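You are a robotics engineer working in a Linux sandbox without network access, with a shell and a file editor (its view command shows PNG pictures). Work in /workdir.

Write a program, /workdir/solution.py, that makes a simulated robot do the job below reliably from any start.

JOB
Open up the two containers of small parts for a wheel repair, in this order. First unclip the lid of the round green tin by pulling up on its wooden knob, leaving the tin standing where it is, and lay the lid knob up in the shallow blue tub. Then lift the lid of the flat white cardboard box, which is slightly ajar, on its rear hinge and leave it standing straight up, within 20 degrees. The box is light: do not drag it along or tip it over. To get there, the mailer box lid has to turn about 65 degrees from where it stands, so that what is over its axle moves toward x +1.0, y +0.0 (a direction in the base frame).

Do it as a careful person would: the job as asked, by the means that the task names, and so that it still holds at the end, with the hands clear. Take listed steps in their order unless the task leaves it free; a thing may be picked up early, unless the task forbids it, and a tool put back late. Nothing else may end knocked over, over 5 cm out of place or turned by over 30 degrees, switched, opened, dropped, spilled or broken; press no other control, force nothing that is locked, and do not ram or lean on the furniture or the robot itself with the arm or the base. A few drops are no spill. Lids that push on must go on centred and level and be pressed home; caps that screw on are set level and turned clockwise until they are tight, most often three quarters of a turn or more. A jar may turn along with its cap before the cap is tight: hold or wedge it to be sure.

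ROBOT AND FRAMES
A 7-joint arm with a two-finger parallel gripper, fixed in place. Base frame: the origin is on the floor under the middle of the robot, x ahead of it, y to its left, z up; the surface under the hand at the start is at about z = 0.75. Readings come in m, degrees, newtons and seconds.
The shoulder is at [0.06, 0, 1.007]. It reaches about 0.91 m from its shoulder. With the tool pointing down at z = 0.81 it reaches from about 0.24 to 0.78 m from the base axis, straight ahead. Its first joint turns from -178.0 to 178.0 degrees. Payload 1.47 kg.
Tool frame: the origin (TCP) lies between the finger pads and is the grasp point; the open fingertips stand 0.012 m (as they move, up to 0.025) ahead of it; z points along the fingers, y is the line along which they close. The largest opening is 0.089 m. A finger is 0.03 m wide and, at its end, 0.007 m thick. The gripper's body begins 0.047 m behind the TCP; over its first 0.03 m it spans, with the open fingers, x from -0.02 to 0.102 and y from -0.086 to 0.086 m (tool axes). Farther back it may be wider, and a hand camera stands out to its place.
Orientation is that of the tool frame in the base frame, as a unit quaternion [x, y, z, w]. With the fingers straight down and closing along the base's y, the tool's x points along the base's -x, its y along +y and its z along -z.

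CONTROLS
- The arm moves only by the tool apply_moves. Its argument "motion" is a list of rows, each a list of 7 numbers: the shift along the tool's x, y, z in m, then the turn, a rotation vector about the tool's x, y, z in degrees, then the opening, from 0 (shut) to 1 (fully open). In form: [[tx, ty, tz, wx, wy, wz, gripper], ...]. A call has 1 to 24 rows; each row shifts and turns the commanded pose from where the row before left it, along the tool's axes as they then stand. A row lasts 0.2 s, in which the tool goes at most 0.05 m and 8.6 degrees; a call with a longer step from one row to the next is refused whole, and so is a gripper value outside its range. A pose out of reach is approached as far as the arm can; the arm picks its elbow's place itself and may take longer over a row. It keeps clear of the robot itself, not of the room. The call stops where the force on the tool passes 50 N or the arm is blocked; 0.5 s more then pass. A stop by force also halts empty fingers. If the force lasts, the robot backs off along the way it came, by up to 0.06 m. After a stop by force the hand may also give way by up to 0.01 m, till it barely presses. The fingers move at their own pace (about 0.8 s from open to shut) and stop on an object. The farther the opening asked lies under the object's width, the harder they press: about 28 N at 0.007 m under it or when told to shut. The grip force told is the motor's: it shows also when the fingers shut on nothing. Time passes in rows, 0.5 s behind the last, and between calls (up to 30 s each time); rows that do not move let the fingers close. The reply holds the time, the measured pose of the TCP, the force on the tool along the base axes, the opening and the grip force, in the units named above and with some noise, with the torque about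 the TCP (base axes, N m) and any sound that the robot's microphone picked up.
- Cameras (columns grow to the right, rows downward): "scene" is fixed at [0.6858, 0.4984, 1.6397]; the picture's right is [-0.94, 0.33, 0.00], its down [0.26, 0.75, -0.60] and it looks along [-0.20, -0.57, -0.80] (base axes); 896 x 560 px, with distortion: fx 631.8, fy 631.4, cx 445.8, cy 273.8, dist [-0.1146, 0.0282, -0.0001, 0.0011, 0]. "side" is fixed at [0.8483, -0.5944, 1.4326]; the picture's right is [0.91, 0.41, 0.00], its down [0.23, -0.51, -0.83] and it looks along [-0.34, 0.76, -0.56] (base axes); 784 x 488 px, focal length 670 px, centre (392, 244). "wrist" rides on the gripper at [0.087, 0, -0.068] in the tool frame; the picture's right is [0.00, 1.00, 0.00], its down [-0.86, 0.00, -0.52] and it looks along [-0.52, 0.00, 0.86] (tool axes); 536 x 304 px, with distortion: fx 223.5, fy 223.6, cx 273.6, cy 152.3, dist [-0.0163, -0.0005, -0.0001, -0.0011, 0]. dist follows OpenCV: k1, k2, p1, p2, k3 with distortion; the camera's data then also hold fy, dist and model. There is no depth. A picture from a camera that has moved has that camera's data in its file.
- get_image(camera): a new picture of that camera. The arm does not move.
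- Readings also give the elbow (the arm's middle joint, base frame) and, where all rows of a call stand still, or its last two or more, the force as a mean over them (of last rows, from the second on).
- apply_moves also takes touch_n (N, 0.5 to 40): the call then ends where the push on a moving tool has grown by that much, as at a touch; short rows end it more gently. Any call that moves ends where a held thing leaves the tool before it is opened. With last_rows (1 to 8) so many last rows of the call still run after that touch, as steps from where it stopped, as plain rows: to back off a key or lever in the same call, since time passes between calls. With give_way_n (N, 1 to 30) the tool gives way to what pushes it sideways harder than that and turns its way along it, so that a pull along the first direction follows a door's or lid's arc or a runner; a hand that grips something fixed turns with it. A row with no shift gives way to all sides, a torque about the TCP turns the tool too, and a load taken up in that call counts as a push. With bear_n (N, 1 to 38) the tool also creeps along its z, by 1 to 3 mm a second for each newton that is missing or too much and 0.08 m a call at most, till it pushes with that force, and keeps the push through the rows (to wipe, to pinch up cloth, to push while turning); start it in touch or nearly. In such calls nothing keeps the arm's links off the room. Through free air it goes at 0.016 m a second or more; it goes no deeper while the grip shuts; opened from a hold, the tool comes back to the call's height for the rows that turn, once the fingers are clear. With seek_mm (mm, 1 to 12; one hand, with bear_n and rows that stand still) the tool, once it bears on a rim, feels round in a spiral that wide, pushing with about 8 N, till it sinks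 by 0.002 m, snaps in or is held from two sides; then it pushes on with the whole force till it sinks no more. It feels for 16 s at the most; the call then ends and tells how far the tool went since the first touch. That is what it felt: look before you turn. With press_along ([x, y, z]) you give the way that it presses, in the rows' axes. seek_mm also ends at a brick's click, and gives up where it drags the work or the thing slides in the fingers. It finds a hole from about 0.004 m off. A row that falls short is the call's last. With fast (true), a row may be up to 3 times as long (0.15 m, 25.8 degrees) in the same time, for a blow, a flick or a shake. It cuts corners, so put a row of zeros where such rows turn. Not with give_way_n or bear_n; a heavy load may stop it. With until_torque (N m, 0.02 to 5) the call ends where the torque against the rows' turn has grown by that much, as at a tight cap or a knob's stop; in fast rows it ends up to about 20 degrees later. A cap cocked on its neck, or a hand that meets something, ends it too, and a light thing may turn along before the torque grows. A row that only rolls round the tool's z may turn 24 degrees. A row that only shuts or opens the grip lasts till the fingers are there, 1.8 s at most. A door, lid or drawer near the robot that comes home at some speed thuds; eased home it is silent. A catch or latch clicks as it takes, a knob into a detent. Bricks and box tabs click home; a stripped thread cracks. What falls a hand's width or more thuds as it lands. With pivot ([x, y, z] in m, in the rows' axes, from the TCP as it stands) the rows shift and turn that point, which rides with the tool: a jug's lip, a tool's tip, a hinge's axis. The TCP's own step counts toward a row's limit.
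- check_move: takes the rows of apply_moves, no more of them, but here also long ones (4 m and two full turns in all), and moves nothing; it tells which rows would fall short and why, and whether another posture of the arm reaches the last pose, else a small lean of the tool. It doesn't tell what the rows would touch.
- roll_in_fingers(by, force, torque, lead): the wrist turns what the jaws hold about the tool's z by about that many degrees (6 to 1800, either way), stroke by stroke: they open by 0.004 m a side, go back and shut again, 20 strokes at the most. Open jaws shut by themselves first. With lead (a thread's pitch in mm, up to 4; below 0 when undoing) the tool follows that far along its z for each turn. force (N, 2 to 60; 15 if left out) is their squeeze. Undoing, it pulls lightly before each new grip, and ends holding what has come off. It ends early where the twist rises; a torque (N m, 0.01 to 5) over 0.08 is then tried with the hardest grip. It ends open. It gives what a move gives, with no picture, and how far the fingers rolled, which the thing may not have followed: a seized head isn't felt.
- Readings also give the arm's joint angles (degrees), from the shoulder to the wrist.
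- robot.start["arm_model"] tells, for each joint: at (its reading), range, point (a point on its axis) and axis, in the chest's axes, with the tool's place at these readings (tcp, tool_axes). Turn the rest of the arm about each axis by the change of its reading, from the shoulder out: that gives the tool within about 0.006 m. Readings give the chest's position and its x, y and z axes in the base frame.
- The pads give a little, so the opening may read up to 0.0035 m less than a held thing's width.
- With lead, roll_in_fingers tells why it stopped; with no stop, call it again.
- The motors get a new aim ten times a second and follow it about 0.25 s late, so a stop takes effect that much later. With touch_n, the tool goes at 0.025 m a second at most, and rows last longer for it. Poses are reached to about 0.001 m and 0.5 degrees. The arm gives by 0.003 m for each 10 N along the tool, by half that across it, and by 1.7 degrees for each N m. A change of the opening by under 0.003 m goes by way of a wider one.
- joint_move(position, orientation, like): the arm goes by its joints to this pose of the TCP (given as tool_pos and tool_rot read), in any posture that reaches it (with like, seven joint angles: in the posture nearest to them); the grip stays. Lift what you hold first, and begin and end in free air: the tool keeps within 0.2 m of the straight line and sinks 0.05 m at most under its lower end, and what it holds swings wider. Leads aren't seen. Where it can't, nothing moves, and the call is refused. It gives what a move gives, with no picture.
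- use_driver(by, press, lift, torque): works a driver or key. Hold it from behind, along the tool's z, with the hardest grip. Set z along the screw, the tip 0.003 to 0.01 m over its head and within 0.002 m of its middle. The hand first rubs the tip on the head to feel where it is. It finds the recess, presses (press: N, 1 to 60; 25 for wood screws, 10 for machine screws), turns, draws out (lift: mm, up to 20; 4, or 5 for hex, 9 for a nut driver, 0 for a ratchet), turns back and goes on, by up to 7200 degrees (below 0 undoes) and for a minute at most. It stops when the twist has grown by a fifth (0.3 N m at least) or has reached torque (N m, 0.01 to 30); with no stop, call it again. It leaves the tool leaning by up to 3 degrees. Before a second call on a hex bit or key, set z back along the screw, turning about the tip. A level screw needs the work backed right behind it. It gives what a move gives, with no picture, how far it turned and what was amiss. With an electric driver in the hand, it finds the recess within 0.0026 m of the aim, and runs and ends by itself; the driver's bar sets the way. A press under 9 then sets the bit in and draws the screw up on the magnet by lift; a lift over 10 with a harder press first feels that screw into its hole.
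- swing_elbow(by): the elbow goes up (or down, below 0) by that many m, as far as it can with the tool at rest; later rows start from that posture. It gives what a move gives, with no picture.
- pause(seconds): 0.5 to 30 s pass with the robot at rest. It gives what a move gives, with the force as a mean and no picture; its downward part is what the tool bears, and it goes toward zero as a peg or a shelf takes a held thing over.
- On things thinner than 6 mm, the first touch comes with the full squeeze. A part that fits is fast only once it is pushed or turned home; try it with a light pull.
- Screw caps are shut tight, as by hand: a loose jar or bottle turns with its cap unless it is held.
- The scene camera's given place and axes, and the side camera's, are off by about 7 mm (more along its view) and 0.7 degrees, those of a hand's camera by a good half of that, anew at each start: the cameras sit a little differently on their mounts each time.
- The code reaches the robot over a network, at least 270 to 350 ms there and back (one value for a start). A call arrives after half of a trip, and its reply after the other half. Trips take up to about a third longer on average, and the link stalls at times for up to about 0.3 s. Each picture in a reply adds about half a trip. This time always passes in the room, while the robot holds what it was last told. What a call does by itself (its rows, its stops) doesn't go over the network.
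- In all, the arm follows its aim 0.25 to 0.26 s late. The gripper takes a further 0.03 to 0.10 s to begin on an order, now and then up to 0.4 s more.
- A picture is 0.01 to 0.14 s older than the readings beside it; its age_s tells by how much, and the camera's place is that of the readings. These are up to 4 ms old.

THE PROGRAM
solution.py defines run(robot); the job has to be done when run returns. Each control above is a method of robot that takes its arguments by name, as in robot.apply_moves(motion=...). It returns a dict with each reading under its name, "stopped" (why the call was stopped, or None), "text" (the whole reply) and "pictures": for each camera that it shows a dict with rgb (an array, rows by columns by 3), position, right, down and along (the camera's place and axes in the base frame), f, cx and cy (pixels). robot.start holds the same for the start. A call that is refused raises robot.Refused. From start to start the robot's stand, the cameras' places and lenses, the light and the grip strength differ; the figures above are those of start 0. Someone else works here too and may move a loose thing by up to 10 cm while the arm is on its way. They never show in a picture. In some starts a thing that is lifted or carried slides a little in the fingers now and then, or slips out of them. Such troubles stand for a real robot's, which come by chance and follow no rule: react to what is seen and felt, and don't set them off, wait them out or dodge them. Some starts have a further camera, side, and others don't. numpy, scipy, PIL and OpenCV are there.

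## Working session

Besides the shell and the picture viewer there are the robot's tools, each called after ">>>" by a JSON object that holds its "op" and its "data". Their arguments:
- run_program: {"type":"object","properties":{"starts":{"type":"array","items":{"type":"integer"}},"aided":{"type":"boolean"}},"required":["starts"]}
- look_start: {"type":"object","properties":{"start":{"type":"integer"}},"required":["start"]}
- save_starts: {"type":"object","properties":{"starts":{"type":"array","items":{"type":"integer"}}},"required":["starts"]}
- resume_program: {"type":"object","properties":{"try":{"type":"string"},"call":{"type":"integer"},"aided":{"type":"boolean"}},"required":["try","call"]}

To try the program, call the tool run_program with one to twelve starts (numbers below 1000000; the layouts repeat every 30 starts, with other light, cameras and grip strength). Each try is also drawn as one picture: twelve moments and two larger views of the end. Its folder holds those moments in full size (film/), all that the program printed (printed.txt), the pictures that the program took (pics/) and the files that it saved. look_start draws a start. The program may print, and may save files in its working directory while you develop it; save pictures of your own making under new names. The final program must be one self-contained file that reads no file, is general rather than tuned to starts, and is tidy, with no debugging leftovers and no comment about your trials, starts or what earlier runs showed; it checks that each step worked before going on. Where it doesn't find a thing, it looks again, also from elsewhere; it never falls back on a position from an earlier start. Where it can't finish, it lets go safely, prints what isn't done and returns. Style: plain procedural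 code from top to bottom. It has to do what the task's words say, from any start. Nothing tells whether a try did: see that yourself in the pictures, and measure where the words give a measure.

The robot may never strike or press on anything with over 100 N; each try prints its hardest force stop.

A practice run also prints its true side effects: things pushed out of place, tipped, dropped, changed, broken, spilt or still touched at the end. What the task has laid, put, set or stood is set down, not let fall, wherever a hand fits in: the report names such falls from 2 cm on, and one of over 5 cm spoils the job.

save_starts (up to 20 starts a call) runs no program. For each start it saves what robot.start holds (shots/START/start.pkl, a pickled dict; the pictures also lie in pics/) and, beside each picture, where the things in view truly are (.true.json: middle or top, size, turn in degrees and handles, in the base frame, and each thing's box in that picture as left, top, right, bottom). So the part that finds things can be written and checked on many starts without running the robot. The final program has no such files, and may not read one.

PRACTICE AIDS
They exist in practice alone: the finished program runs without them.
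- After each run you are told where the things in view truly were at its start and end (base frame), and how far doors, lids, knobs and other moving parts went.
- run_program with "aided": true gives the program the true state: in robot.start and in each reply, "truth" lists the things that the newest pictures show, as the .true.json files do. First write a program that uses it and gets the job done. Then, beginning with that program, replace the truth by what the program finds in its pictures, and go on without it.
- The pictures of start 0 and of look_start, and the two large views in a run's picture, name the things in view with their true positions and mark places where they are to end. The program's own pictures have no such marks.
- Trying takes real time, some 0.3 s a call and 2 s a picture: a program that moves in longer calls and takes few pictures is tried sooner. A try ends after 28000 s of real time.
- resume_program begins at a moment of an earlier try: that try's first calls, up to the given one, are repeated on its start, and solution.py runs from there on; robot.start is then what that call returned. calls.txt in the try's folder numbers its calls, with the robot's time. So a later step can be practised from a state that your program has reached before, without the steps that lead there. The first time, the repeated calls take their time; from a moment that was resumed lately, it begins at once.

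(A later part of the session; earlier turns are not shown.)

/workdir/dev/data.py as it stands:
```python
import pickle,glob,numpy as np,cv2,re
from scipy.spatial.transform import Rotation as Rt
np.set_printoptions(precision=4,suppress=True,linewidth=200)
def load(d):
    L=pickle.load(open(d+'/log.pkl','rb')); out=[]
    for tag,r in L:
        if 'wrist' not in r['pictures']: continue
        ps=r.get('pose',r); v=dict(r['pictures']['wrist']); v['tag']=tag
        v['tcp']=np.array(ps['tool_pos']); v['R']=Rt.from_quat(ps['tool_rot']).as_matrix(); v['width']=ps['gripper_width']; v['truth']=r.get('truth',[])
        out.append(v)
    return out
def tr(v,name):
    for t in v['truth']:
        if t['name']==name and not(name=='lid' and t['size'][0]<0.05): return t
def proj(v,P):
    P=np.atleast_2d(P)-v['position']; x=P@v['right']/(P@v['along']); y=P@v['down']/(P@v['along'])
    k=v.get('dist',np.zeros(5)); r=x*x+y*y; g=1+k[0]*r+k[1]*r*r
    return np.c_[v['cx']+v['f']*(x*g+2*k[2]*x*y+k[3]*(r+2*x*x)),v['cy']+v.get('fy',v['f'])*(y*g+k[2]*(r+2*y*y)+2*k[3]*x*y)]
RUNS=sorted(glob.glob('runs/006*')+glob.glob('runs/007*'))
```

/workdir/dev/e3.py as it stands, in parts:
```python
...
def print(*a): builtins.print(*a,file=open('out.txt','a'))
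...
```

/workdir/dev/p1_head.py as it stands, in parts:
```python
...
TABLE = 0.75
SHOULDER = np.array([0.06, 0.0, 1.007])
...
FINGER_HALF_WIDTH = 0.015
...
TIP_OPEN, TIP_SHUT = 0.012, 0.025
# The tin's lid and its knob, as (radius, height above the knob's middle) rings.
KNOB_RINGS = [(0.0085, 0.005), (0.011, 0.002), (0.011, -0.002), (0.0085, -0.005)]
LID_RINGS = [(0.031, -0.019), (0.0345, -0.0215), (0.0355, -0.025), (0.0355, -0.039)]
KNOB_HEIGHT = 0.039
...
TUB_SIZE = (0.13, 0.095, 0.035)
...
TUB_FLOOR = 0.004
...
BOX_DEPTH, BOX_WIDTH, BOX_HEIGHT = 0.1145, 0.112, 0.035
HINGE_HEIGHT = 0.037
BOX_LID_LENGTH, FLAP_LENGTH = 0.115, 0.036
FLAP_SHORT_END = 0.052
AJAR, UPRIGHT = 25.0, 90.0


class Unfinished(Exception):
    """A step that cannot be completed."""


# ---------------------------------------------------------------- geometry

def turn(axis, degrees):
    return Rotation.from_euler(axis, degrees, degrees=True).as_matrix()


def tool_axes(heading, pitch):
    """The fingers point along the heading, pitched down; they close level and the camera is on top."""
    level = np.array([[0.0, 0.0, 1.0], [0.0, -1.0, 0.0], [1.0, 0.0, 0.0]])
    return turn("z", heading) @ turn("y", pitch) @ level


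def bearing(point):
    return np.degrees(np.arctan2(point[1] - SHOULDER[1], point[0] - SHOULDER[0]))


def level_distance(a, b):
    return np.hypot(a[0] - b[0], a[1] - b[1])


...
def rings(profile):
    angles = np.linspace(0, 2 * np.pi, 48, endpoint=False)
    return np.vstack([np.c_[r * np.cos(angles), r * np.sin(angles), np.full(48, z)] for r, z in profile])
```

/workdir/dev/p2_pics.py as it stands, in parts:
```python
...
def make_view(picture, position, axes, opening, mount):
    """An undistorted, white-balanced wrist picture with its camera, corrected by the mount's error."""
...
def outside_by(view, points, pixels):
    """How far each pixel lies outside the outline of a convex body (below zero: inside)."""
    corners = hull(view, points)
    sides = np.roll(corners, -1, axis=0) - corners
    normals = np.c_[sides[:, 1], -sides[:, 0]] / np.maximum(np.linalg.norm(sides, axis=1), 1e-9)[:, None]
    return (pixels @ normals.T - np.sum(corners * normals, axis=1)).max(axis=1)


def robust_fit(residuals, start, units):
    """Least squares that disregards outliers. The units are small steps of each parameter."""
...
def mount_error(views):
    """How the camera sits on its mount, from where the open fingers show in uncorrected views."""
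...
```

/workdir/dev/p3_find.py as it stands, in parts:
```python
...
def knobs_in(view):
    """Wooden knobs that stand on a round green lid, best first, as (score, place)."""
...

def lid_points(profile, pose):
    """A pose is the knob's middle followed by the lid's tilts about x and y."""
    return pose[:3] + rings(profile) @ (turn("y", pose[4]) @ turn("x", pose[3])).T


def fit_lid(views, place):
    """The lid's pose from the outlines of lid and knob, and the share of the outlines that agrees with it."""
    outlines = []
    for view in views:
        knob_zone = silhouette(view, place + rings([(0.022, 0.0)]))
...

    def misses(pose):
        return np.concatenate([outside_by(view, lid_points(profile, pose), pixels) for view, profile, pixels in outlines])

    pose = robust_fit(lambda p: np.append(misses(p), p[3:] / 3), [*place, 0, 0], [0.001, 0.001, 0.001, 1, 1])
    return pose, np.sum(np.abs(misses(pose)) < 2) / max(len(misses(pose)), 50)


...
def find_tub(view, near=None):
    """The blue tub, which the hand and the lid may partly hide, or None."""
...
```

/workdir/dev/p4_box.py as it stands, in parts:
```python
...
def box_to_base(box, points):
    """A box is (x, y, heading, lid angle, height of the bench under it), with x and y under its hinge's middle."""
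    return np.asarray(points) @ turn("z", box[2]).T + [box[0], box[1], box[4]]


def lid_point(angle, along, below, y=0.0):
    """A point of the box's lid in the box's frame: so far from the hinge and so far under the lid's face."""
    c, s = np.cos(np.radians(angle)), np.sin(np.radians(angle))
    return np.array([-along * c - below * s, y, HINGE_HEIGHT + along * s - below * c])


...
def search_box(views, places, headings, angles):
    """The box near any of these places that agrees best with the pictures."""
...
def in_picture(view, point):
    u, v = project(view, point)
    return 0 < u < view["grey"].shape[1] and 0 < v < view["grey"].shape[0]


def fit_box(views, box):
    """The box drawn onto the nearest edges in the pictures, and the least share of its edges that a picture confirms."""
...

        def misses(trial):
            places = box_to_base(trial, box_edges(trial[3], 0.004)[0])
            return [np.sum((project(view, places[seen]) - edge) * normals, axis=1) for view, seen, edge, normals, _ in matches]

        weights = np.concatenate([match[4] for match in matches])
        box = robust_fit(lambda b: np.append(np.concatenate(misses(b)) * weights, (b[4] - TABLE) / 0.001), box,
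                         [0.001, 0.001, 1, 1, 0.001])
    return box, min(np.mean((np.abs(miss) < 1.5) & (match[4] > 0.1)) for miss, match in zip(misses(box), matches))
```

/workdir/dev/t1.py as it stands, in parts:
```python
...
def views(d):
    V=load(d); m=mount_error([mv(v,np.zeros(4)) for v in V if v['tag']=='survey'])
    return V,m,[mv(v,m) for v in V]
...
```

View /workdir/pics/m.png

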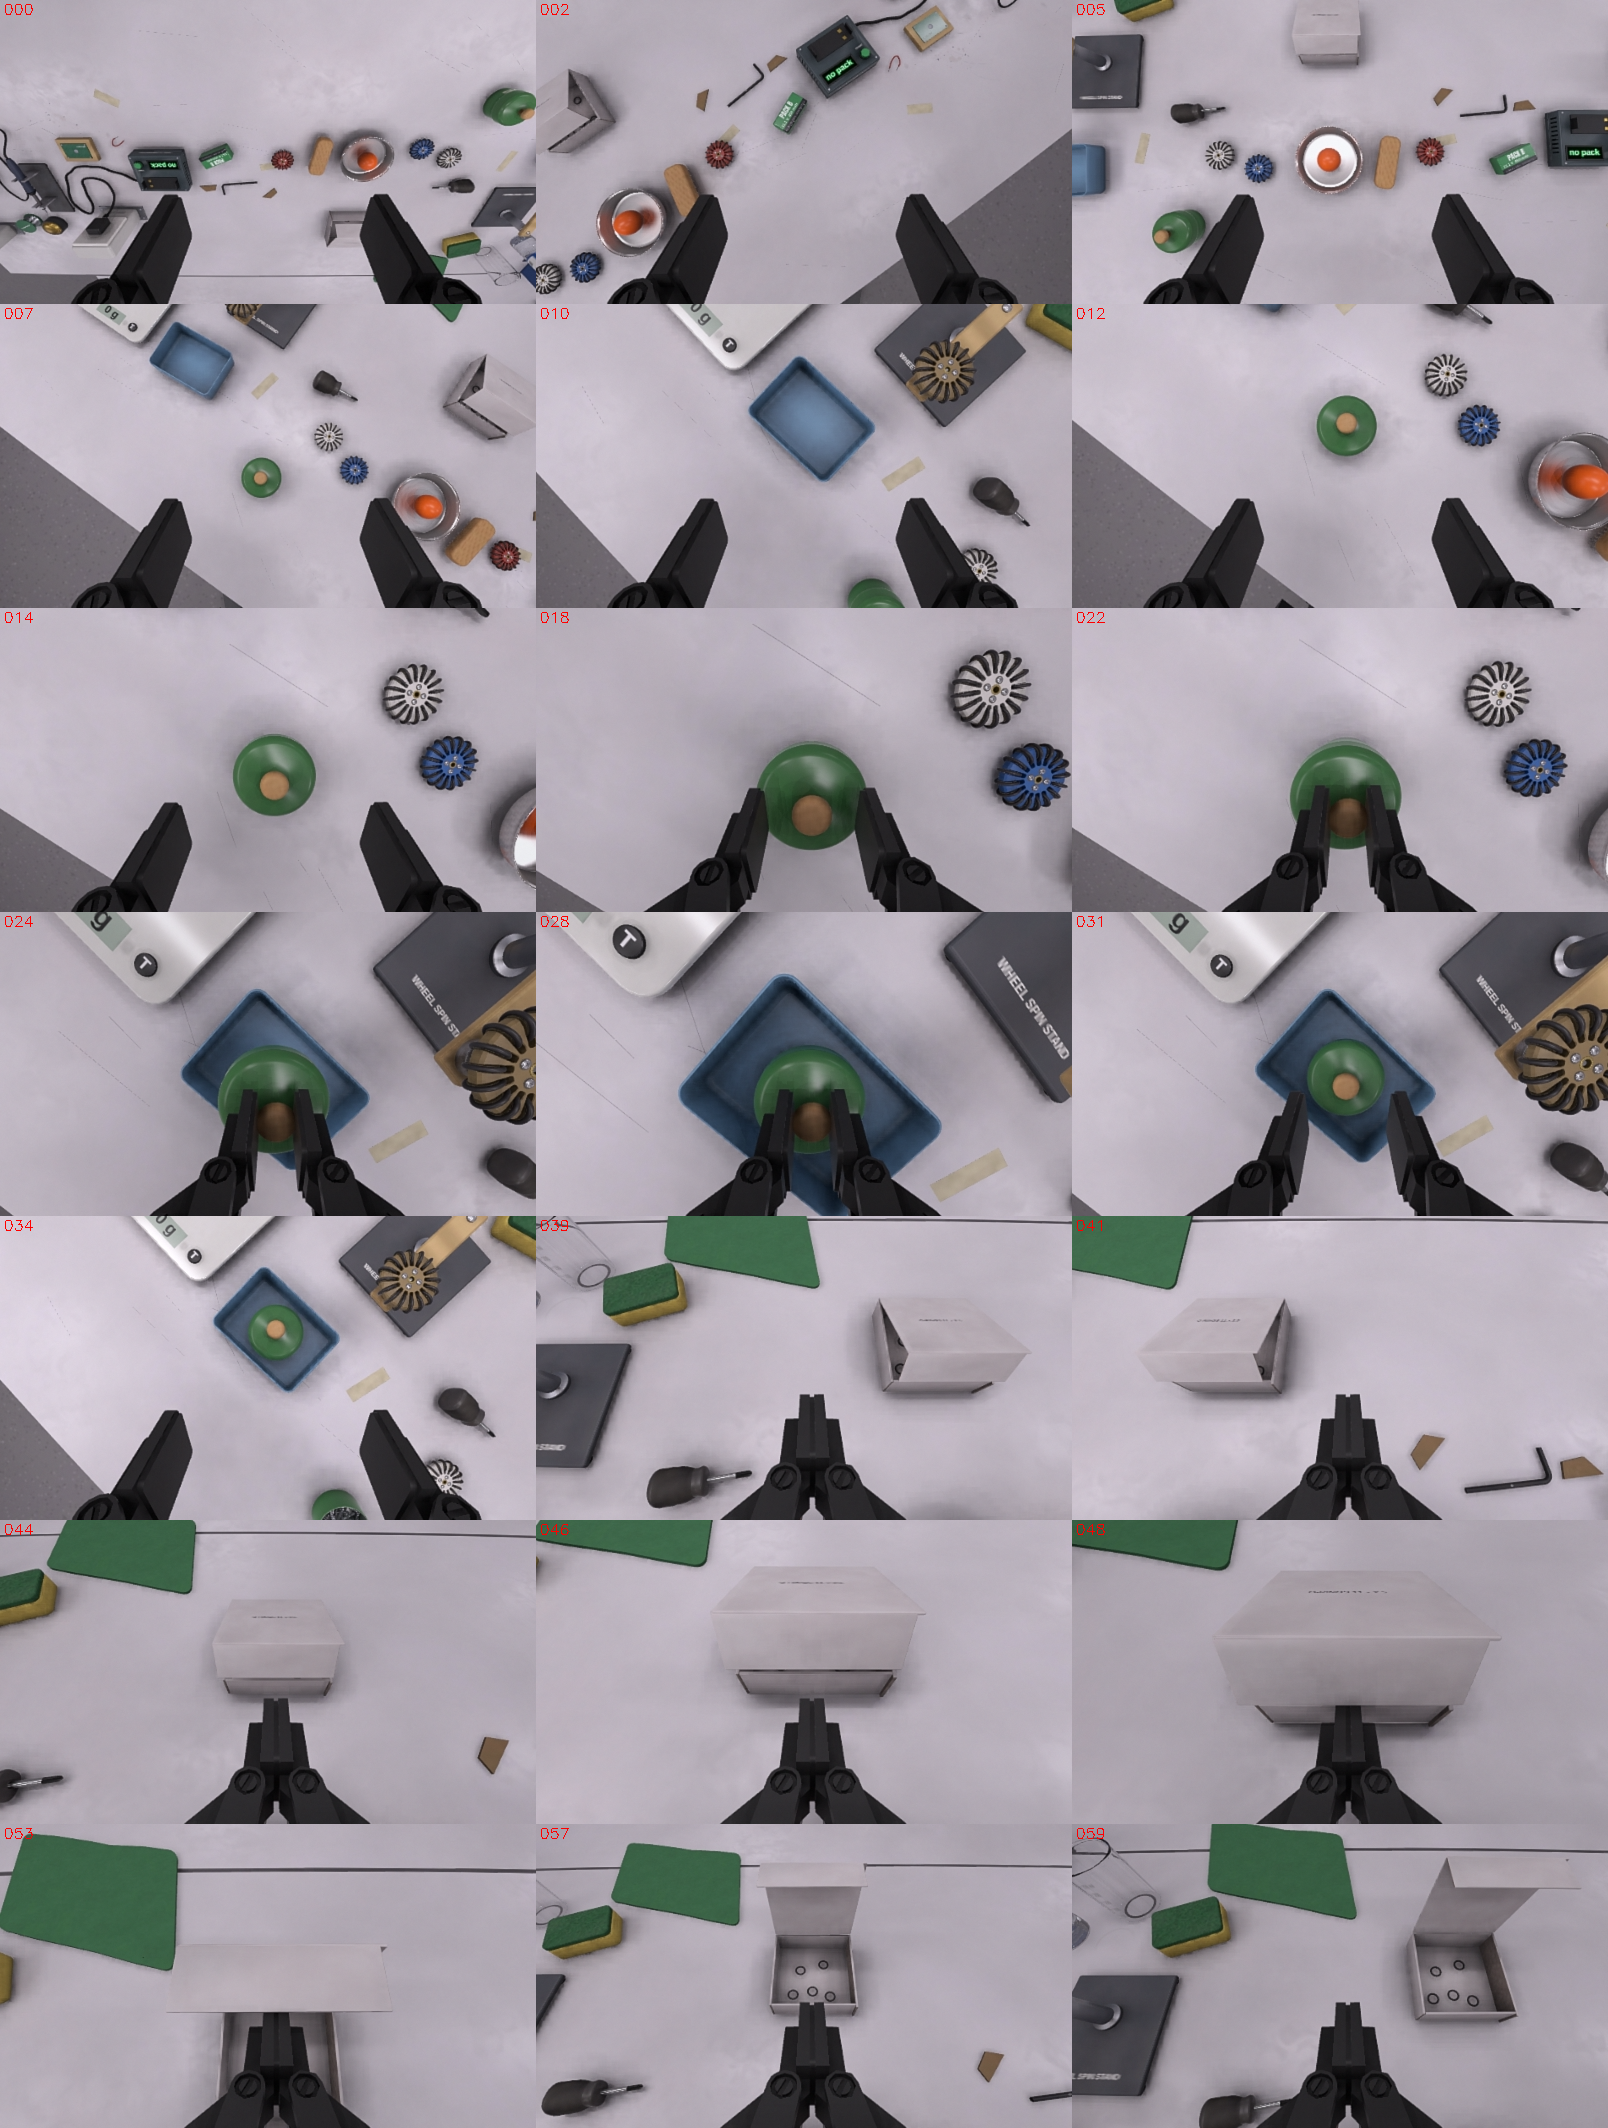

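View /workdir/start0/pics/000_scene.png

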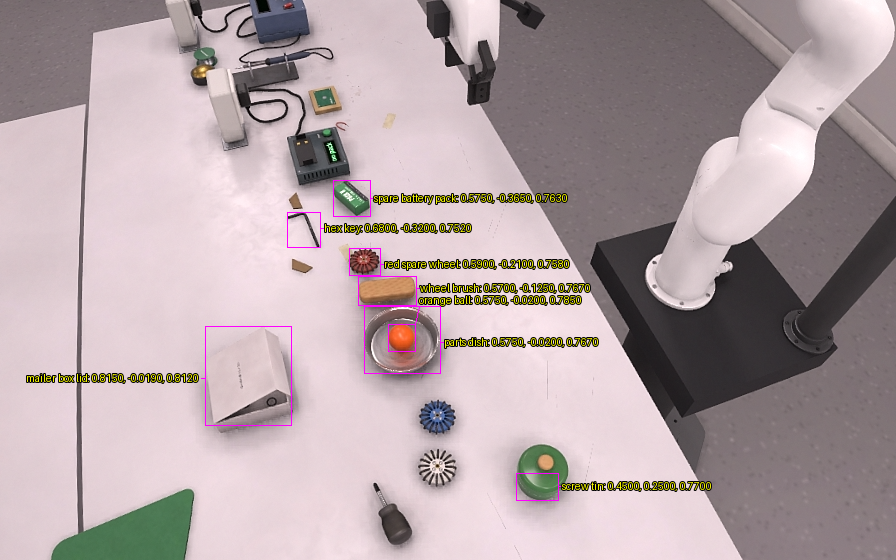

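```bash
cd /workdir; for d in runs/007*; do echo $d; grep -E "^(box|pre|top) " $d/out.txt | sed 's/.* j //; s/\] .*/]/' | tr '\n' ' '; echo; done
python3 - <<'E'
import pickle
s=pickle.load(open('shots/0/start.pkl','rb'))
for j in s['arm_model']['joints']: print(j)
print({k:v for k,v in s['arm_model'].items() if k!='joints'})
E
sed -i 's/(0.011, 0.002), (0.011, -0.002)/(0.0104, 0.002), (0.0104, -0.002)/; s/(0.0355, -0.025), (0.0355, -0.039)/(0.0353, -0.025), (0.0353, -0.039)/; s/(0.0085, 0.005)/(0.008, 0.005)/; s/(0.0085, -0.005)/(0.008, -0.005)/' dev/p1_head.py
cat > dev/t6.py <<'E'
exec(open('dev/t1.py').read().split("if __name__")[0])
for d in RUNS:
    V,m,W=views(d); T={w['tag']:w for w in W}
    k=np.array(tr(T['tin2'],'lid')['handles'][0]); print(d[-8:],end=' ')
    for tags in (['tin2'],['tin1','tin2'],['tin3'],['tin1','tin2','tin3']):
        p,q=fit_lid([T[t] for t in tags],k+[0.003,0.003,-0.01]); print(((p[:3]-k)*1e3).round(1),p[3:].round(0),round(q,2),end=' |')
    print()
    print('      held',end=' ')
    for t in ('held','carry','set'):
        w=T[t]; L=tr(w,'lid'); k=np.array(L['handles'][0])
        p,q=fit_lid([w],w['tcp']+0.017*w['tool'][:,2]); print(((p[:3]-k)*1e3).round(1),p[3:].round(0),L['tilt'],round(q,2),end=' |')
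    print()
E
python3 dev/t6.py
```

```text
runs/007_start17
[65.0, 39.1, -55.9, 123.7, -17.3, -21.6, 50.8] [18.1, 36.5, -46.6, 119.1, -52.1, -42.4, 54.3] [45.6, 41.1, -51.2, 131.2, -18.6, -44.0, 41.7] [39.3, 55.0, -45.2, 121.3, -13.7, -47.6, 44.5] [5.2, 43.3, -10.6, 90.6, -46.2, -8.8, 50.3] [50.1, 30.3, -57.2, 131.6, -26.4, -35.3, 42.9] [60.1, 34.9, -51.2, 118.8, -15.9, -15.4, 45.2] 
runs/007_start20
[55.8, 34.1, -49.6, 126.7, -13.5, -24.4, 39.5] [3.2, 35.7, -36.6, 113.7, -58.6, -40.8, 53.2] [30.3, 36.1, -41.4, 131.1, -22.0, -45.3, 33.7] [25.0, 50.3, -35.8, 120.9, -17.1, -49.0, 35.0] [-5.5, 43.4, -2.6, 90.3, -48.1, -9.2, 44.4] [32.1, 25.6, -44.3, 131.3, -28.6, -36.7, 34.8] [50.2, 30.8, -43.9, 122.1, -10.7, -19.4, 33.0] 
runs/007_start3
[9.2, 15.3, 7.8, 120.8, -124.3, 18.0, 133.8] [-66.7, 26.1, 54.7, 116.9, -175.4, 5.1, 150.0] [-59.3, 24.8, 62.1, 131.0, -155.2, 27.5, 138.8] [-50.9, 40.7, 53.4, 125.1, -160.4, 35.5, 133.6] [-32.0, 40.7, 36.4, 96.2, -112.5, 12.6, 93.2] [-60.8, 12.1, 62.9, 127.0, -153.2, 14.8, 145.6] [-33.3, 23.2, 53.6, 119.2, -115.4, 27.9, 112.4] 
runs/007_start31
[64.2, 38.8, -54.3, 123.8, -13.8, -21.8, 47.0] [15.7, 35.3, -43.6, 119.2, -51.5, -41.2, 51.9] [43.7, 39.5, -48.9, 131.3, -17.9, -43.4, 39.6] [37.1, 53.1, -42.2, 121.4, -12.8, -47.1, 41.4] [5.7, 43.5, -10.9, 91.1, -43.0, -9.6, 46.9] [48.2, 29.0, -54.2, 131.9, -23.6, -34.9, 39.1] [60.8, 35.0, -50.8, 119.4, -11.2, -16.1, 40.9] 
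runs/007_start4
[56.4, 34.4, -50.4, 127.3, -14.0, -25.4, 40.1] [4.9, 36.4, -38.7, 113.5, -58.6, -42.0, 54.3] [32.2, 37.5, -43.7, 130.7, -22.5, -45.7, 35.8] [27.1, 51.3, -37.9, 120.9, -16.9, -49.5, 36.9] [-6.0, 43.3, -1.8, 90.3, -49.5, -8.7, 45.8] [34.0, 25.6, -46.3, 131.4, -29.0, -36.5, 35.8] [50.7, 30.4, -44.8, 122.3, -12.7, -19.4, 34.6] 
runs/007_start42
[58.7, 36.3, -53.3, 127.5, -16.5, -26.5, 44.6] [7.0, 37.2, -41.8, 114.4, -58.1, -43.7, 55.1] [34.3, 38.3, -47.1, 131.1, -24.6, -46.8, 38.7] [28.9, 52.2, -40.6, 121.4, -18.1, -50.3, 39.6] [-5.3, 43.2, -3.5, 90.0, -53.5, -9.2, 50.5] [37.2, 26.7, -50.4, 131.6, -31.1, -37.3, 39.2] [52.9, 30.8, -47.8, 122.3, -16.5, -18.9, 39.1] 
runs/007_start5
[64.1, 38.9, -54.4, 123.5, -15.0, -21.3, 48.4] [14.3, 34.9, -42.2, 118.7, -52.2, -40.4, 52.1] [42.5, 38.8, -47.8, 131.4, -18.4, -43.4, 38.5] [36.1, 52.6, -41.3, 121.4, -13.2, -46.8, 40.3] [5.1, 43.3, -9.8, 90.9, -42.0, -8.4, 45.6] [47.6, 28.5, -53.8, 132.0, -24.2, -34.8, 39.1] [59.0, 34.2, -49.4, 119.1, -12.7, -15.6, 41.1] 
runs/007_start53
[9.8, 15.3, 7.0, 120.3, -122.6, 17.6, 131.8] [-65.3, 25.4, 53.5, 116.3, -175.0, 4.6, 150.0] [-58.0, 24.0, 60.8, 130.2, -154.8, 26.5, 139.0] [-49.9, 39.9, 52.7, 124.6, -159.8, 34.8, 133.9] [-30.2, 41.3, 35.0, 94.4, -109.0, 12.4, 89.8] [-57.5, 15.1, 59.7, 124.2, -149.0, 14.8, 139.3] [-31.5, 25.0, 51.6, 116.3, -114.1, 27.7, 109.5] 
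6_start2 [ 1.8 -0.4 -0.8] [-0.  0.] 1.0 |[ 2.3 -0.   0.8] [-0. -0.] 0.97 |[ 1.7 -0.9 -1. ] [-1.  0.] 0.96 |[ 2.2 -0.3  0.5] [-0. -0.] 0.93 |
      held [ 2.  -0.3 -0.4] [-0.  0.] 0 0.81 |[ 2.3 -0.3  0.3] [3. 1.] 3 0.85 |[2.5 0.3 1.2] [7. 1.] 7 0.91 |
_start17 [ 0.9 -0.3 -0.5] [-0.  0.] 1.0 |[ 0.8 -0.4 -0.7] [-0.  0.] 0.99 |[ 0.3 -1.1 -2. ] [-1.  0.] 0.98 |[ 0.8 -0.7 -0.8] [-0.  0.] 0.94 |
      held [-0.1 -1.4 -1.7] [ 3. -1.] 4 0.77 |[ 0.7 -1.  -0.3] [4. 0.] 4 0.88 |[ 1.1 -0.3  0.5] [ 4. -0.] 4 0.97 |
_start20 [-0.5  0.5 -2.1] [-0.  0.] 1.0 |[ 0.1  1.  -0.2] [-0. -0.] 0.96 |[-1.4  0.2 -3.8] [-1.  1.] 1.0 |[-0.2  0.8 -1. ] [-0. -0.] 0.91 |
      held [-1.5 -0.1 -3.2] [-0.  1.] 0 0.75 |[ 0.1  0.8 -1. ] [1. 1.] 0 0.82 |[-0.4  1.1 -0.1] [-0.  0.] 0 0.96 |
7_start3 [-1.2  0.8 -2.9] [-1.  0.] 1.0 |[-0.8  1.2 -1.6] [-1.  0.] 0.98 |[-1.7  0.5 -3.3] [-1.  0.] 0.94 |[-1.   1.1 -1.7] [-1.  0.] 0.92 |
      held [-1.7  0.9 -2.6] [-0.  0.] 0 0.82 |[-1.2  2.  -1.1] [1. 2.] 0 0.76 |[-1.1  1.2 -0.8] [-0.  1.] 0 0.9 |
_start31 [ 0.1 -0.2 -0.6] [-0. -0.] 1.0 |[0.4 0.  0.2] [-0. -0.] 1.0 |[-0.8 -0.8 -2. ] [-0.  0.] 1.0 |[ 0.1 -0.2  0. ] [-0. -0.] 0.92 |
      held [-0.3 -0.4 -1.1] [-0.  0.] 0 0.95 |[ 0.3 -0.2 -0.2] [0. 1.] 0 0.83 |[0.1 0.3 0.3] [-0.  0.] 0 0.99 |
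7_start4 [ 1.   1.2 -2.1] [-0.  0.] 1.0 |[ 1.5  1.6 -0.5] [0. 0.] 1.0 |[ 0.3  0.4 -2.3] [0. 0.] 1.0 |[ 1.1  1.1 -0.7] [0. 0.] 0.93 |
      held [ 0.8  0.8 -2.4] [-0.  0.] 0 1.0 |[ 1.5  0.9 -1.7] [1. 1.] 0 0.89 |[ 1.2  1.3 -0.7] [1. 0.] 0 0.99 |
_start42 [-0.8  0.1 -2.3] [-0.  1.] 1.0 |[-0.5  0.4 -1.2] [-0.  1.] 0.98 |[-0.8 -0.7 -2.9] [-0.  1.] 0.97 |[-0.4 -0.1 -1.7] [0. 1.] 0.94 |
      held [-0.9 -0.2 -2.3] [-0.  1.] 0 0.87 |[-0.5 -0.5 -1.2] [-2. -1.] 4 0.73 |[-0.6  0.4 -0.4] [-2. -1.] 4 0.83 |
7_start5 [ 1.3  1.9 -3.4] [-0.  0.] 1.0 |[ 1.8  2.4 -2. ] [-0. -0.] 0.97 |[ 1.2  1.7 -3.2] [-0.  0.] 0.87 |[ 1.7  2.1 -2.2] [-0.  0.] 0.92 |
      held [ 1.5  2.1 -2.4] [-0.  0.] 0 0.8 |[ 1.9  2.4 -1.9] [1. 0.] 0 0.86 |[ 1.8  2.2 -1. ] [-0.  1.] 0 0.96 |
_start53 [-2.   0.3 -1.9] [-1.  0.] 1.0 |[-1.8  0.6 -1.2] [-1.  0.] 1.0 |[-1.6 -0.  -1.7] [-1.  1.] 1.0 |[-1.6  0.3 -1.3] [-0.  1.] 0.99 |
      held [-1.4  0.3 -1.7] [-1.  1.] 0 0.95 |[-1.3  0.8 -0.5] [-0.  2.] 0 0.87 |[-1.2  0.4  0.4] [-1. -0.] 0 0.9 |Traceback (most recent call last):
  File "<stdin>", line 3, in <module>
KeyError: 'joints'
```

```bash
cd /workdir; cat > dev/p5_arm.py <<'E'


# ---------------------------------------------------------------- the arm

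def tool_pose(arm):
    return np.array(arm["reading"]["tool_pos"], float), Rotation.from_quat(arm["reading"]["tool_rot"]).as_matrix()


def at_height(pose, z):
    return np.append(pose[0][:2], z), pose[1]


def polar_pose(heading, radius, z, pitch):
    """A pose that faces away from the shoulder."""
    return at_height((SHOULDER + turn("z", heading) @ [radius, 0, 0], tool_axes(heading, pitch)), z)


def holding(arm):
    return arm["grip"] == 0 and KNOB_WIDTHS[0] < arm["reading"]["gripper_width"] < KNOB_WIDTHS[1]


def try_move(arm, poses, step=0.04, **limits):
    """Go through these poses in straight lines. False if a touch, a force or a slip ended the move early."""
    position, axes = tool_pose(arm)
    rows = []
    for goal, goal_axes in poses:
        swing = Rotation.from_matrix(axes.T @ goal_axes).as_rotvec()
        count = int(max(np.linalg.norm(goal - position) / step, np.degrees(np.linalg.norm(swing)) / 8)) + 1
        for _ in range(count):
            rows.append([*(axes.T @ (goal - position) / count), *(np.degrees(swing) / count), arm["grip"]])
            axes = axes @ Rotation.from_rotvec(swing / count).as_matrix()
        position = goal
    for first in range(0, len(rows), 24):
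        arm["reading"] = arm["robot"].apply_moves(motion=np.array(rows[first:first + 24]).tolist(), **limits)
        if arm["reading"]["stopped"]:
            return False
    return True


def move(arm, poses, step=0.04):
    """A move through free air, which nothing should stop."""
    if not try_move(arm, poses, step):
        raise Unfinished(f"the arm was stopped ({arm['reading']['stopped']})")


def move_exactly(arm, pose, step=0.02):
    for _ in range(3):
        move(arm, [pose], step)
        miss = np.linalg.norm(tool_pose(arm)[0] - pose[0])
        if miss < 0.001:
            return
    if miss > 0.004:
        raise Unfinished("the hand cannot reach the place")


def travel(arm, heading, radius, z, pitch):
    """Rise clear of the bench and swing round the shoulder to a lookout."""
    here = tool_pose(arm)
    start = bearing(here[0])
    headings = np.linspace(start, heading, int(abs(heading - start) / 40) + 2)[1:]
    move(arm, [at_height(here, max(here[0][2], CLEAR_HEIGHT))] + [polar_pose(h, radius, z, pitch) for h in headings])


def set_grip(arm, grip):
    arm["grip"] = grip
    arm["reading"] = arm["robot"].apply_moves(motion=[[0, 0, 0, 0, 0, 0, grip]])


def load_on_tool(arm):
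    return -arm["robot"].pause(seconds=1.5)["mean force"][2]


def take_picture(arm):
    picture = arm["robot"].get_image(camera="wrist")["pictures"]["wrist"]
    return picture, *tool_pose(arm), arm["reading"]["gripper_width"]


def look(arm):
    return make_view(*take_picture(arm), arm["mount"])


def survey(arm):
    """Look over the bench with open fingers, which also tells how the camera sits on its mount."""
    position, axes = polar_pose(*SURVEY[0])
    set_grip(arm, 1.0)
    arm["reading"] = arm["robot"].joint_move(position=position.tolist(), like=[SURVEY[0][0], *ELBOW_UP],
                                             orientation=Rotation.from_matrix(axes).as_quat().tolist())
    pictures = []
    for lookout in SURVEY:
        travel(arm, *lookout)
        pictures.append(take_picture(arm))
    arm["mount"] = mount_error([make_view(*picture, np.zeros(4)) for picture in pictures])
    return [make_view(*picture, arm["mount"]) for picture in pictures]


def search(arm, finder, near, name):
    """Look for a thing from over where it was last seen, then from higher up, then all over the bench."""
    lookouts = SURVEY + FURTHER_LOOKOUTS
    if near is not None:
        heading, distance = bearing(near), level_distance(near, SHOULDER)
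        lookouts = [(heading, np.clip(distance - 0.07, 0.42, 0.66), CLEAR_HEIGHT, 60),
                    (heading + 12, np.clip(distance - 0.12, 0.42, 0.6), 1.05, 55),
                    (heading - 12, np.clip(distance - 0.12, 0.42, 0.6), 1.05, 55)] + lookouts
    for lookout in lookouts:
        travel(arm, *lookout)
        view = look(arm)
        found = finder(view)
        if found is not None:
            return found, view
    raise Unfinished(f"{name} is nowhere to be seen")


def first_found(finder, views):
    return next((found for found in map(finder, views) if found is not None), None)


# ---------------------------------------------------------------- first step: the tin's lid into the tub

def grasp_pitch(place):
    """Nearly straight down, but leaning outward as much as the arm's reach asks for."""
    return np.interp(level_distance(place, SHOULDER), [0.76, 0.83], [70, 55])


def grasp_pose(lid):
    axes = tool_axes(bearing(lid), grasp_pitch(lid))
    if lid_tilt(lid) > LEVEL:
        axes = lid_axes(lid) @ axes
    return lid[:3] - KNOB_AHEAD * axes[:, 2], axes


def measure_lid(arm, near):
    """Find the lid and measure it from two heights, ending just above it."""
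    for _ in range(ATTEMPTS):
        lid, far_view = search(arm, find_lid, near, "the tin's lid")
        for _ in range(2):
            move(arm, [at_height(grasp_pose(np.append(lid[:3], [0, 0])), HOVER_HEIGHT)])
            view = look(arm)
            near, lid = lid, find_lid(view)
            if lid is None or level_distance(lid, near) < 0.02:
                break
        if lid is not None:
            near, quality = fit_lid([far_view, view], lid)
            if quality > LID_MATCH and np.linalg.norm(near[:3] - lid[:3]) < 0.008:
                return near, view
    raise Unfinished("the tin's lid cannot be measured")


def lies_in_tub(lid, tub):
    if tub is None:
        return False
    offset = np.abs(turn("z", -tub[2]) @ (lid[:3] - [tub[0], tub[1], TABLE + TUB_FLOOR + KNOB_HEIGHT]))
    return np.all(offset < [TUB_SIZE[0] / 2 - 0.025, TUB_SIZE[1] / 2 - 0.025, 0.008]) and lid_tilt(lid) < LEVEL


def lift_lid(arm, lid):
    """Grip the knob and pull it straight up. True if the lid, and only the lid, then hangs in the fingers."""
    grasp = grasp_pose(lid)
    move_exactly(arm, at_height(grasp, grasp[0][2] + 0.04))
    unloaded = load_on_tool(arm)
    if not try_move(arm, [grasp], 0.004, touch_n=4):
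        return False
    seen, quality = fit_lid([look(arm)], lid)
    if quality < LID_MATCH or level_distance(seen, lid) > 0.004:
        return False
    set_grip(arm, 0)
    if not holding(arm):
        return False
    pull = max(CARRY_HEIGHT + KNOB_HEIGHT - lid[2], 0.02)
    try_move(arm, [at_height(tool_pose(arm), grasp[0][2] + pull)], 0.003)
    return holding(arm) and load_on_tool(arm) - unloaded < LID_LOAD_LIMIT


def carry_over(arm, tub, lid):
    """Bring the held lid low over the middle of the tub."""
    position, axes = tool_pose(arm)
    pitch = np.degrees(np.arcsin(-axes[2, 2]))
    swing = turn("z", bearing(tub)) @ turn("y", min(grasp_pitch(tub) + 3 - pitch, 0)) @ turn("z", -bearing(lid))
    rim = (lid_points(LID_RINGS, lid) - position) @ swing.T
    goal = np.append(tub[:2] - rim[:, :2].mean(axis=0), CARRY_HEIGHT - rim[:, 2].min())
    try_move(arm, [at_height((position, axes), max(position[2], goal[2])), (goal, swing @ axes)], 0.02)


def held_lid(arm, view):
    """The lid as it hangs in the fingers, where it may have slid."""
    position, axes = tool_pose(arm)
    expected = np.append(position + KNOB_AHEAD * axes[:, 2], [0, 0])
    lid, quality = fit_lid([view], expected)
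    return lid if quality > HELD_LID_MATCH and np.linalg.norm(lid[:3] - expected[:3]) < 0.02 else expected


def lay_in_tub(arm, tub):
    """Lower the held lid till it rests on the tub's floor, or till it is lost. Gives the tub's latest place."""
    lid = held_lid(arm, look(arm))
    for _ in range(ATTEMPTS):
        carry_over(arm, tub, lid)
        if not holding(arm):
            return tub
        view = look(arm)
        seen = find_tub(view, tub)
        if seen is None:
            seen, view = search(arm, find_tub, tub, "the blue tub")
        tub, lid = seen, held_lid(arm, view)
        rim = lid_points(LID_RINGS, lid)
        if level_distance(rim.mean(axis=0), tub) > 0.004:
            continue
        above = tool_pose(arm)
        rest = above[0][2] - (rim[:, 2].min() - TABLE - TUB_FLOOR)
        try_move(arm, [at_height(above, rest - 0.012)], 0.003, touch_n=2.5)
        if not holding(arm) or tool_pose(arm)[0][2] < rest + 0.01:
            return tub
        try_move(arm, [above], 0.01)
        lid = held_lid(arm, look(arm))
    raise Unfinished("the lid does not go down into the tub")


def set_down(arm):
    """Lower what the fingers hold till it rests on whatever is under it."""
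    if holding(arm):
        try_move(arm, [at_height(tool_pose(arm), TABLE + KNOB_HEIGHT)], 0.003, touch_n=2.5)


def put_lid_in_tub(arm, views):
    tub, _ = search(arm, find_tub, first_found(find_tub, views), "the blue tub")
    near = first_found(find_lid, views)
    set_grip(arm, KNOB_GRIP)
    for _ in range(ATTEMPTS):
        lid, view = measure_lid(arm, near)
        if lies_in_tub(lid, find_tub(view, lid)):
            return
        if lift_lid(arm, lid):
            tub = lay_in_tub(arm, tub)
        else:
            set_down(arm)
        set_grip(arm, KNOB_GRIP)
        near = tool_pose(arm)[0]
    raise Unfinished("the lid does not come to lie in the tub")


# ---------------------------------------------------------------- second step: the box's lid upright

def measure_box(arm, box):
    """Measure the box from both sides and from the front, looking for it anew if it is not where it was."""
    for _ in range(ATTEMPTS):
        if box is None:
            box, _ = search(arm, lambda view: find_box([view]), None, "the white box")
        height = np.interp(box[3], [AJAR, UPRIGHT], [0.15, 0.19])
        views = []
        for side in (0.14, -0.14, 0.0):
            move(arm, [(box_to_base(box, [-0.2, side, height]), tool_axes(box[2], 35))])
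            views.append(look(arm))
        seen, quality = fit_box(views, search_box(views, [box[:2]], [box[2]], range(0, 140, 5)))
        if quality > BOX_MATCH:
            return seen, views
        box = find_box(views[-1:], box)
    raise Unfinished("the white box cannot be measured")


def finger_pose(box, angle, depth, gap):
    """The shut fingers, with their tips so deep past the flap's edge and their upper face so far under it."""
    axes = tool_axes(box[2], FLAP_PITCH)
    edge = box_to_base(box, lid_point(angle, BOX_LID_LENGTH, FLAP_LENGTH))
    return edge + axes @ [-gap - FINGER_HALF_WIDTH, 0, depth - TIP_SHUT], axes


def room_under_flap(box):
    """How deep the fingertips may go, halfway to the front wall, and how far under the flap, clear of the bench."""
    axes = tool_axes(0, FLAP_PITCH)
    edge = lid_point(box[3], BOX_LID_LENGTH, FLAP_LENGTH)
    to_wall = ([-FRONT_WALL, 0, BOX_HEIGHT] - edge) @ axes
    depth = FIRM_DEPTH if to_wall[0] < -0.05 else min(to_wall[2] / 2, FIRM_DEPTH)
    gap = min((edge[2] + depth * axes[2, 2] - 0.006) / axes[2, 0] - 2 * FINGER_HALF_WIDTH, 0.014)
    if depth < 0.003 or gap < 0.003:
        raise Unfinished("the fingers do not fit under the box's flap")
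    return depth, gap


def push_lid_up(arm, box, views):
    """Reach under the flap and raise it along its arc. Gives the box as it should then stand."""
    depth, gap = room_under_flap(box)
    move(arm, [finger_pose(box, box[3], -0.03, gap)], 0.02)
    seen, quality = fit_box(views + [look(arm)], box)
    if quality < BOX_MATCH or level_distance(seen, box) > 0.004:
        return box
    box = seen
    move_exactly(arm, finger_pose(box, box[3], -0.012, gap))
    # With little room the hold is shallow: then the lid is only raised far enough for a firm one.
    goal = UPRIGHT if depth == FIRM_DEPTH else box[3] + 20
    if try_move(arm, [finger_pose(box, box[3], depth, gap)], 0.004, touch_n=5):
        arc = np.linspace(box[3], goal, int((goal - box[3]) / 2) + 1)
        move(arm, [finger_pose(box, angle, depth, 0) for angle in arc], 0.005)
        box = np.array([*box[:3], goal, box[4]])
    move(arm, [finger_pose(box, box[3], min(depth, 0.008), 0.8 * gap), finger_pose(box, box[3], -0.035, gap)], 0.008)
    return box


def stand_box_lid_up(arm, views):
    box = find_box(views)
    if box is not None:
        travel(arm, bearing(box) + 12, level_distance(box, SHOULDER) - 0.24, 1.0, 50)
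    set_grip(arm, 0)
    for _ in range(ATTEMPTS):
        box, views = measure_box(arm, box)
        if box[3] > UPRIGHT - 10:
            break
        box = push_lid_up(arm, box, views)
    else:
        box, _ = measure_box(arm, box)
    if abs(box[3] - UPRIGHT) > 17:
        raise Unfinished(f"the box's lid stands at {box[3]:.0f} degrees")


# ---------------------------------------------------------------- the job

def let_go(arm):
    """Set down what is held and draw the hand back and up, clear of everything."""
    if holding(arm):
        set_down(arm)
        set_grip(arm, KNOB_GRIP)
    position, axes = tool_pose(arm)
    back = position - 0.05 * axes[:, 2], axes
    try_move(arm, [back, at_height(back, max(back[0][2], 1.0))], 0.02)


def run(robot):
    arm = {"robot": robot, "reading": robot.start, "grip": 1.0, "mount": np.zeros(4)}
    to_do = ["lay the tin's lid in the tub", "stand the box's lid upright"]
    try:
        views = survey(arm)
        for step in (put_lid_in_tub, stand_box_lid_up):
            step(arm, views)
            print(f"Done: {to_do.pop(0)}.")
    except (Unfinished, robot.Refused) as trouble:
        print(f"Not done: {'; '.join(to_do)}. Reason: {trouble}.")
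    let_go(arm)
E
python3 - <<'E'
import re
p='/workdir/dev/p1_head.py'; s=open(p).read()
s=s.replace('''AJAR, UPRIGHT = 25.0, 90.0
''','''AJAR, UPRIGHT = 25.0, 90.0

# The least share of an outline that has to agree with the pictures, and the tilt up to which a lid lies level.
LID_MATCH, HELD_LID_MATCH, BOX_MATCH = 0.7, 0.55, 0.4
LEVEL = 8.0

# Lookouts, as heading, distance from the shoulder, height and pitch; and joints 2 to 7 of the working posture.
SURVEY = [(heading, 0.47, 1.08, 55) for heading in (-35, 0, 35)]
FURTHER_LOOKOUTS = [(70, 0.47, 1.08, 55)] + [(heading, 0.58, 1.1, 45) for heading in (50, 17, -17, -50)] + [(-70, 0.47, 1.08, 55)]
ELBOW_UP = [0, 0, 110, 0, 20, 0]

# Heights of the TCP for travel and for a close look, and of the carried lid's lowest point.
CLEAR_HEIGHT, HOVER_HEIGHT, CARRY_HEIGHT = TABLE + 0.2, TABLE + 0.13, TABLE + 0.05

# The hold on the knob: the opening that goes round it, its place ahead of the TCP, its width, the lid's weight in N.
KNOB_GRIP = 0.55
KNOB_AHEAD = 0.016
KNOB_WIDTHS = (0.01, 0.028)
LID_LOAD_LIMIT = 1.0

# The hold under the flap: the fingers' pitch, and how deep they go for a firm hold.
FLAP_PITCH = 35.0
FIRM_DEPTH = 0.013

ATTEMPTS = 6
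''').replace('HINGE_HEIGHT = 0.037','HINGE_HEIGHT, FRONT_WALL = 0.037, 0.112')
open(p,'w').write(s)
p='/workdir/dev/p3_find.py'; s=open(p).read()
s=s.replace('''def lid_points(profile, pose):
    """A pose is the knob's middle followed by the lid's tilts about x and y."""
    return pose[:3] + rings(profile) @ (turn("y", pose[4]) @ turn("x", pose[3])).T


def fit_lid(views, place):
    """The lid's pose from the outlines of lid and knob, and the share of the outlines that agrees with it."""
    outlines = []
''','''def lid_axes(lid):
    """A lid is the middle of its knob, followed by its tilts about x and y."""
    return turn("y", lid[4]) @ turn("x", lid[3])


def lid_tilt(lid):
    return np.hypot(lid[3], lid[4])


def lid_points(profile, lid):
    return lid[:3] + rings(profile) @ lid_axes(lid).T


def fit_lid(views, guess):
    """The lid from the outlines of its rim and knob, and the share of the outlines that agrees with it."""
    place, outlines = guess[:3], []
''').replace('''    def misses(pose):
        return np.concatenate([outside_by(view, lid_points(profile, pose), pixels) for view, profile, pixels in outlines])

    pose = robust_fit(lambda p: np.append(misses(p), p[3:] / 3), [*place, 0, 0], [0.001, 0.001, 0.001, 1, 1])
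    return pose, np.sum(np.abs(misses(pose)) < 2) / max(len(misses(pose)), 50)
''','''    def misses(trial):
        return np.concatenate([outside_by(view, lid_points(profile, trial), pixels) for view, profile, pixels in outlines])

    lid = robust_fit(lambda trial: np.append(misses(trial), trial[3:] / 3), guess, [0.001, 0.001, 0.001, 1, 1])
    return lid, np.sum(np.abs(misses(lid)) < 2) / max(len(misses(lid)), 50)


def find_lid(view):
    """The green lid with its knob up, or None."""
    for _, place in knobs_in(view)[:4]:
        lid, quality = fit_lid([view], np.append(place, [0, 0]))
        if quality > LID_MATCH and TABLE < lid[2] < TABLE + 0.11:
            return lid
    return None
''')
open(p,'w').write(s)
p='/workdir/dev/p4_box.py'; s=open(p).read()
s+='''

def find_box(views, near=None):
    """The white box, anywhere within the arm's reach or not far from where it was, or None."""
    grid = np.arange(-0.96, 0.97, 0.06)
    if near is None:
        places = [(x, y) for x in grid for y in grid if x > 0.3 and 0.45 < level_distance((x, y), SHOULDER) < 1.0]
        box = search_box(views, places, range(-30, 31, 10), [AJAR])
    else:
        places = [near[:2] + (x, y) for x in grid for y in grid if np.hypot(x, y) < 0.14]
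        box = search_box(views, places, near[2] + np.arange(-30, 31, 10), {AJAR, near[3]})
    if box is None:
        return None
    box, quality = fit_box([view for view in views if in_picture(view, box_to_base(box, [-BOX_DEPTH / 2, 0, 0]))] or views, box)
    return box if quality > BOX_MATCH else None
'''
open(p,'w').write(s)
E
cat > dev/t7.py <<'E'
exec(open('dev/t1.py').read().split("if __name__")[0])
def true_box(w):
    t=tr(w,'mailer box lid'); a=t['axis']; return np.array([t['pivot'][0],t['centre'][1],np.degrees(np.arctan2(-a[0],a[1])),t['now'],0.75])
U=np.array([1e3,1e3,1,1,1e3])
for d in RUNS:
    V,m,W=views(d); T={w['tag']:w for w in W}
    k=np.array(tr(T['tin2'],'lid')['handles'][0]); print(d[-8:],'lid',end=' ')
    for w in W[1:4]+[T['tub'],T['tin1'],T['tin2']]:
        p=find_lid(w); print(None if p is None else np.append((p[:3]-k)*1e3,lid_tilt(p)).round(0),end=' ')
    tb=true_box(T['pre']); print('\n   box',end=' ')
    BOX_MATCH=0
    for vs in ([W[1]],[W[2]],[W[3]],W[1:4],[T['tub']],[T['tin1']],[T['placed']]):
        t0=time.time(); b=find_box(vs)
        print(None if b is None else (((b-tb)*U).round(0)[:4].tolist(),round(float(fit_box(vs,b)[1]),2)),end=' ')
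    print()
E
time python3 dev/t7.py
```

```text
6_start2 lid None None [ 1.  1. -2.  1.] None [ 3. -0.  1.  1.] [ 2. -0. -1.  0.] 
   box ([9.0, -1.0, -3.0, -3.0], 0.78) ([6.0, 1.0, 0.0, -1.0], 0.75) ([11.0, -2.0, 1.0, -4.0], 0.65) ([4.0, -1.0, -1.0, -1.0], 0.65) ([-369.0, 504.0, 4.0, 20.0], 0.46) ([-229.0, 122.0, -32.0, -7.0], 0.33) ([-369.0, 505.0, 4.0, 28.0], 0.43) 
_start17 lid None [ 1. -3.  3.  2.] [ 1. -1. -2.  0.] None [ 1. -1. -1.  0.] [ 1. -0. -0.  0.] 
   box ([5.0, 2.0, -1.0, -1.0], 0.77) ([-8.0, -3.0, 0.0, -3.0], 0.51) ([8.0, -3.0, 0.0, -1.0], 0.78) ([2.0, -1.0, -1.0, -1.0], 0.7) ([-237.0, 665.0, 7.0, -11.0], 0.5) ([-363.0, 166.0, -11.0, -9.0], 0.22) ([-238.0, 658.0, 7.0, -10.0], 0.49) 
_start20 lid None None [-0.  1. -3.  1.] None [ 0.  1. -1.  0.] [-1.  1. -2.  1.] 
   box ([7.0, 2.0, -0.0, -1.0], 0.75) ([-12.0, 5.0, 2.0, -2.0], 0.65) ([2.0, 0.0, -0.0, -1.0], 0.75) ([4.0, -0.0, -0.0, -1.0], 0.72) ([-239.0, 669.0, 8.0, -8.0], 0.45) ([-263.0, 459.0, 5.0, -6.0], 0.4) ([-239.0, 662.0, 7.0, -10.0], 0.6) 
7_start3 lid None None [-2.  1. -6.  1.] None [-1.  1. -3.  0.] [-1.  1. -3.  1.] 
   box ([15.0, 11.0, -2.0, -3.0], 0.73) ([1.0, 0.0, -0.0, -1.0], 0.74) ([17.0, -8.0, 1.0, -4.0], 0.75) ([1.0, -1.0, -1.0, -1.0], 0.62) ([-241.0, 667.0, 8.0, -8.0], 0.62) ([-233.0, 153.0, -18.0, -1.0], 0.3) ([-240.0, 660.0, 8.0, -9.0], 0.44) 
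_start31 lid None [ 2.  0. -0.  1.] [ 1.  1. -1.  0.] None [ 0.  0. -0.  0.] [ 0. -0. -1.  0.] 
   box ([5.0, -1.0, -1.0, -1.0], 0.77) ([-2.0, -0.0, 0.0, 5.0], 0.85) ([5.0, -2.0, 0.0, -1.0], 0.79) ([4.0, -2.0, -1.0, -1.0], 0.72) ([-236.0, 659.0, 6.0, -12.0], 0.46) ([-354.0, 171.0, -6.0, -23.0], 0.3) ([-238.0, 659.0, 6.0, -11.0], 0.5) 
7_start4 lid None None [ 1.  4. -3.  0.] None [ 2.  2. -2.  0.] [ 1.  1. -2.  0.] 
   box ([9.0, 1.0, -1.0, -1.0], 0.76) ([-8.0, 4.0, 1.0, -6.0], 0.67) ([3.0, 3.0, 0.0, -1.0], 0.77) ([8.0, 1.0, -0.0, -2.0], 0.51) ([-247.0, 692.0, -0.0, -7.0], 0.72) ([-231.0, 151.0, -19.0, -5.0], 0.39) ([-236.0, 653.0, 0.0, -9.0], 0.48) 
_start42 lid None None [-3.  1. -3.  0.] None [-1.  1. -1.  0.] [-1.  0. -2.  1.] 
   box ([9.0, 4.0, -1.0, -1.0], 0.71) ([-28.0, 2.0, 1.0, -5.0], 0.56) ([5.0, -5.0, 0.0, -1.0], 0.67) ([3.0, 2.0, 0.0, -3.0], 0.5) ([-239.0, 665.0, 7.0, -10.0], 0.61) ([-268.0, 471.0, 11.0, -3.0], 0.46) ([-238.0, 669.0, 7.0, -10.0], 0.52) 
7_start5 lid None [ 2.  3. -2.  1.] [ 1.  3. -5.  1.] None [ 2.  3. -3.  0.] [ 1.  2. -3.  0.] 
   box ([9.0, 5.0, -1.0, -1.0], 0.74) ([-9.0, -2.0, -0.0, -2.0], 0.54) ([7.0, 1.0, 0.0, -1.0], 0.7) ([5.0, 2.0, -0.0, -1.0], 0.62) ([-240.0, 661.0, 11.0, -5.0], 0.4) ([-230.0, 130.0, -30.0, -5.0], 0.35) ([-238.0, 661.0, 9.0, -8.0], 0.44) 
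_start53 lid None None [-3.  1. -3.  1.] None [-2.  1. -2.  1.] [-2.  0. -2.  1.] 
   box ([16.0, 13.0, -2.0, -3.0], 0.72) ([-0.0, 2.0, 0.0, -1.0], 0.71) ([5.0, 1.0, 2.0, -4.0], 0.65) ([-1.0, 2.0, -0.0, -1.0], 0.64) ([-242.0, 659.0, 7.0, -10.0], 0.43) ([-239.0, 133.0, -30.0, -7.0], 0.31) ([-242.0, 658.0, 7.0, -9.0], 0.44) 
real	1m48.300s
user	1m47.545s
sys	0m0.336s
```

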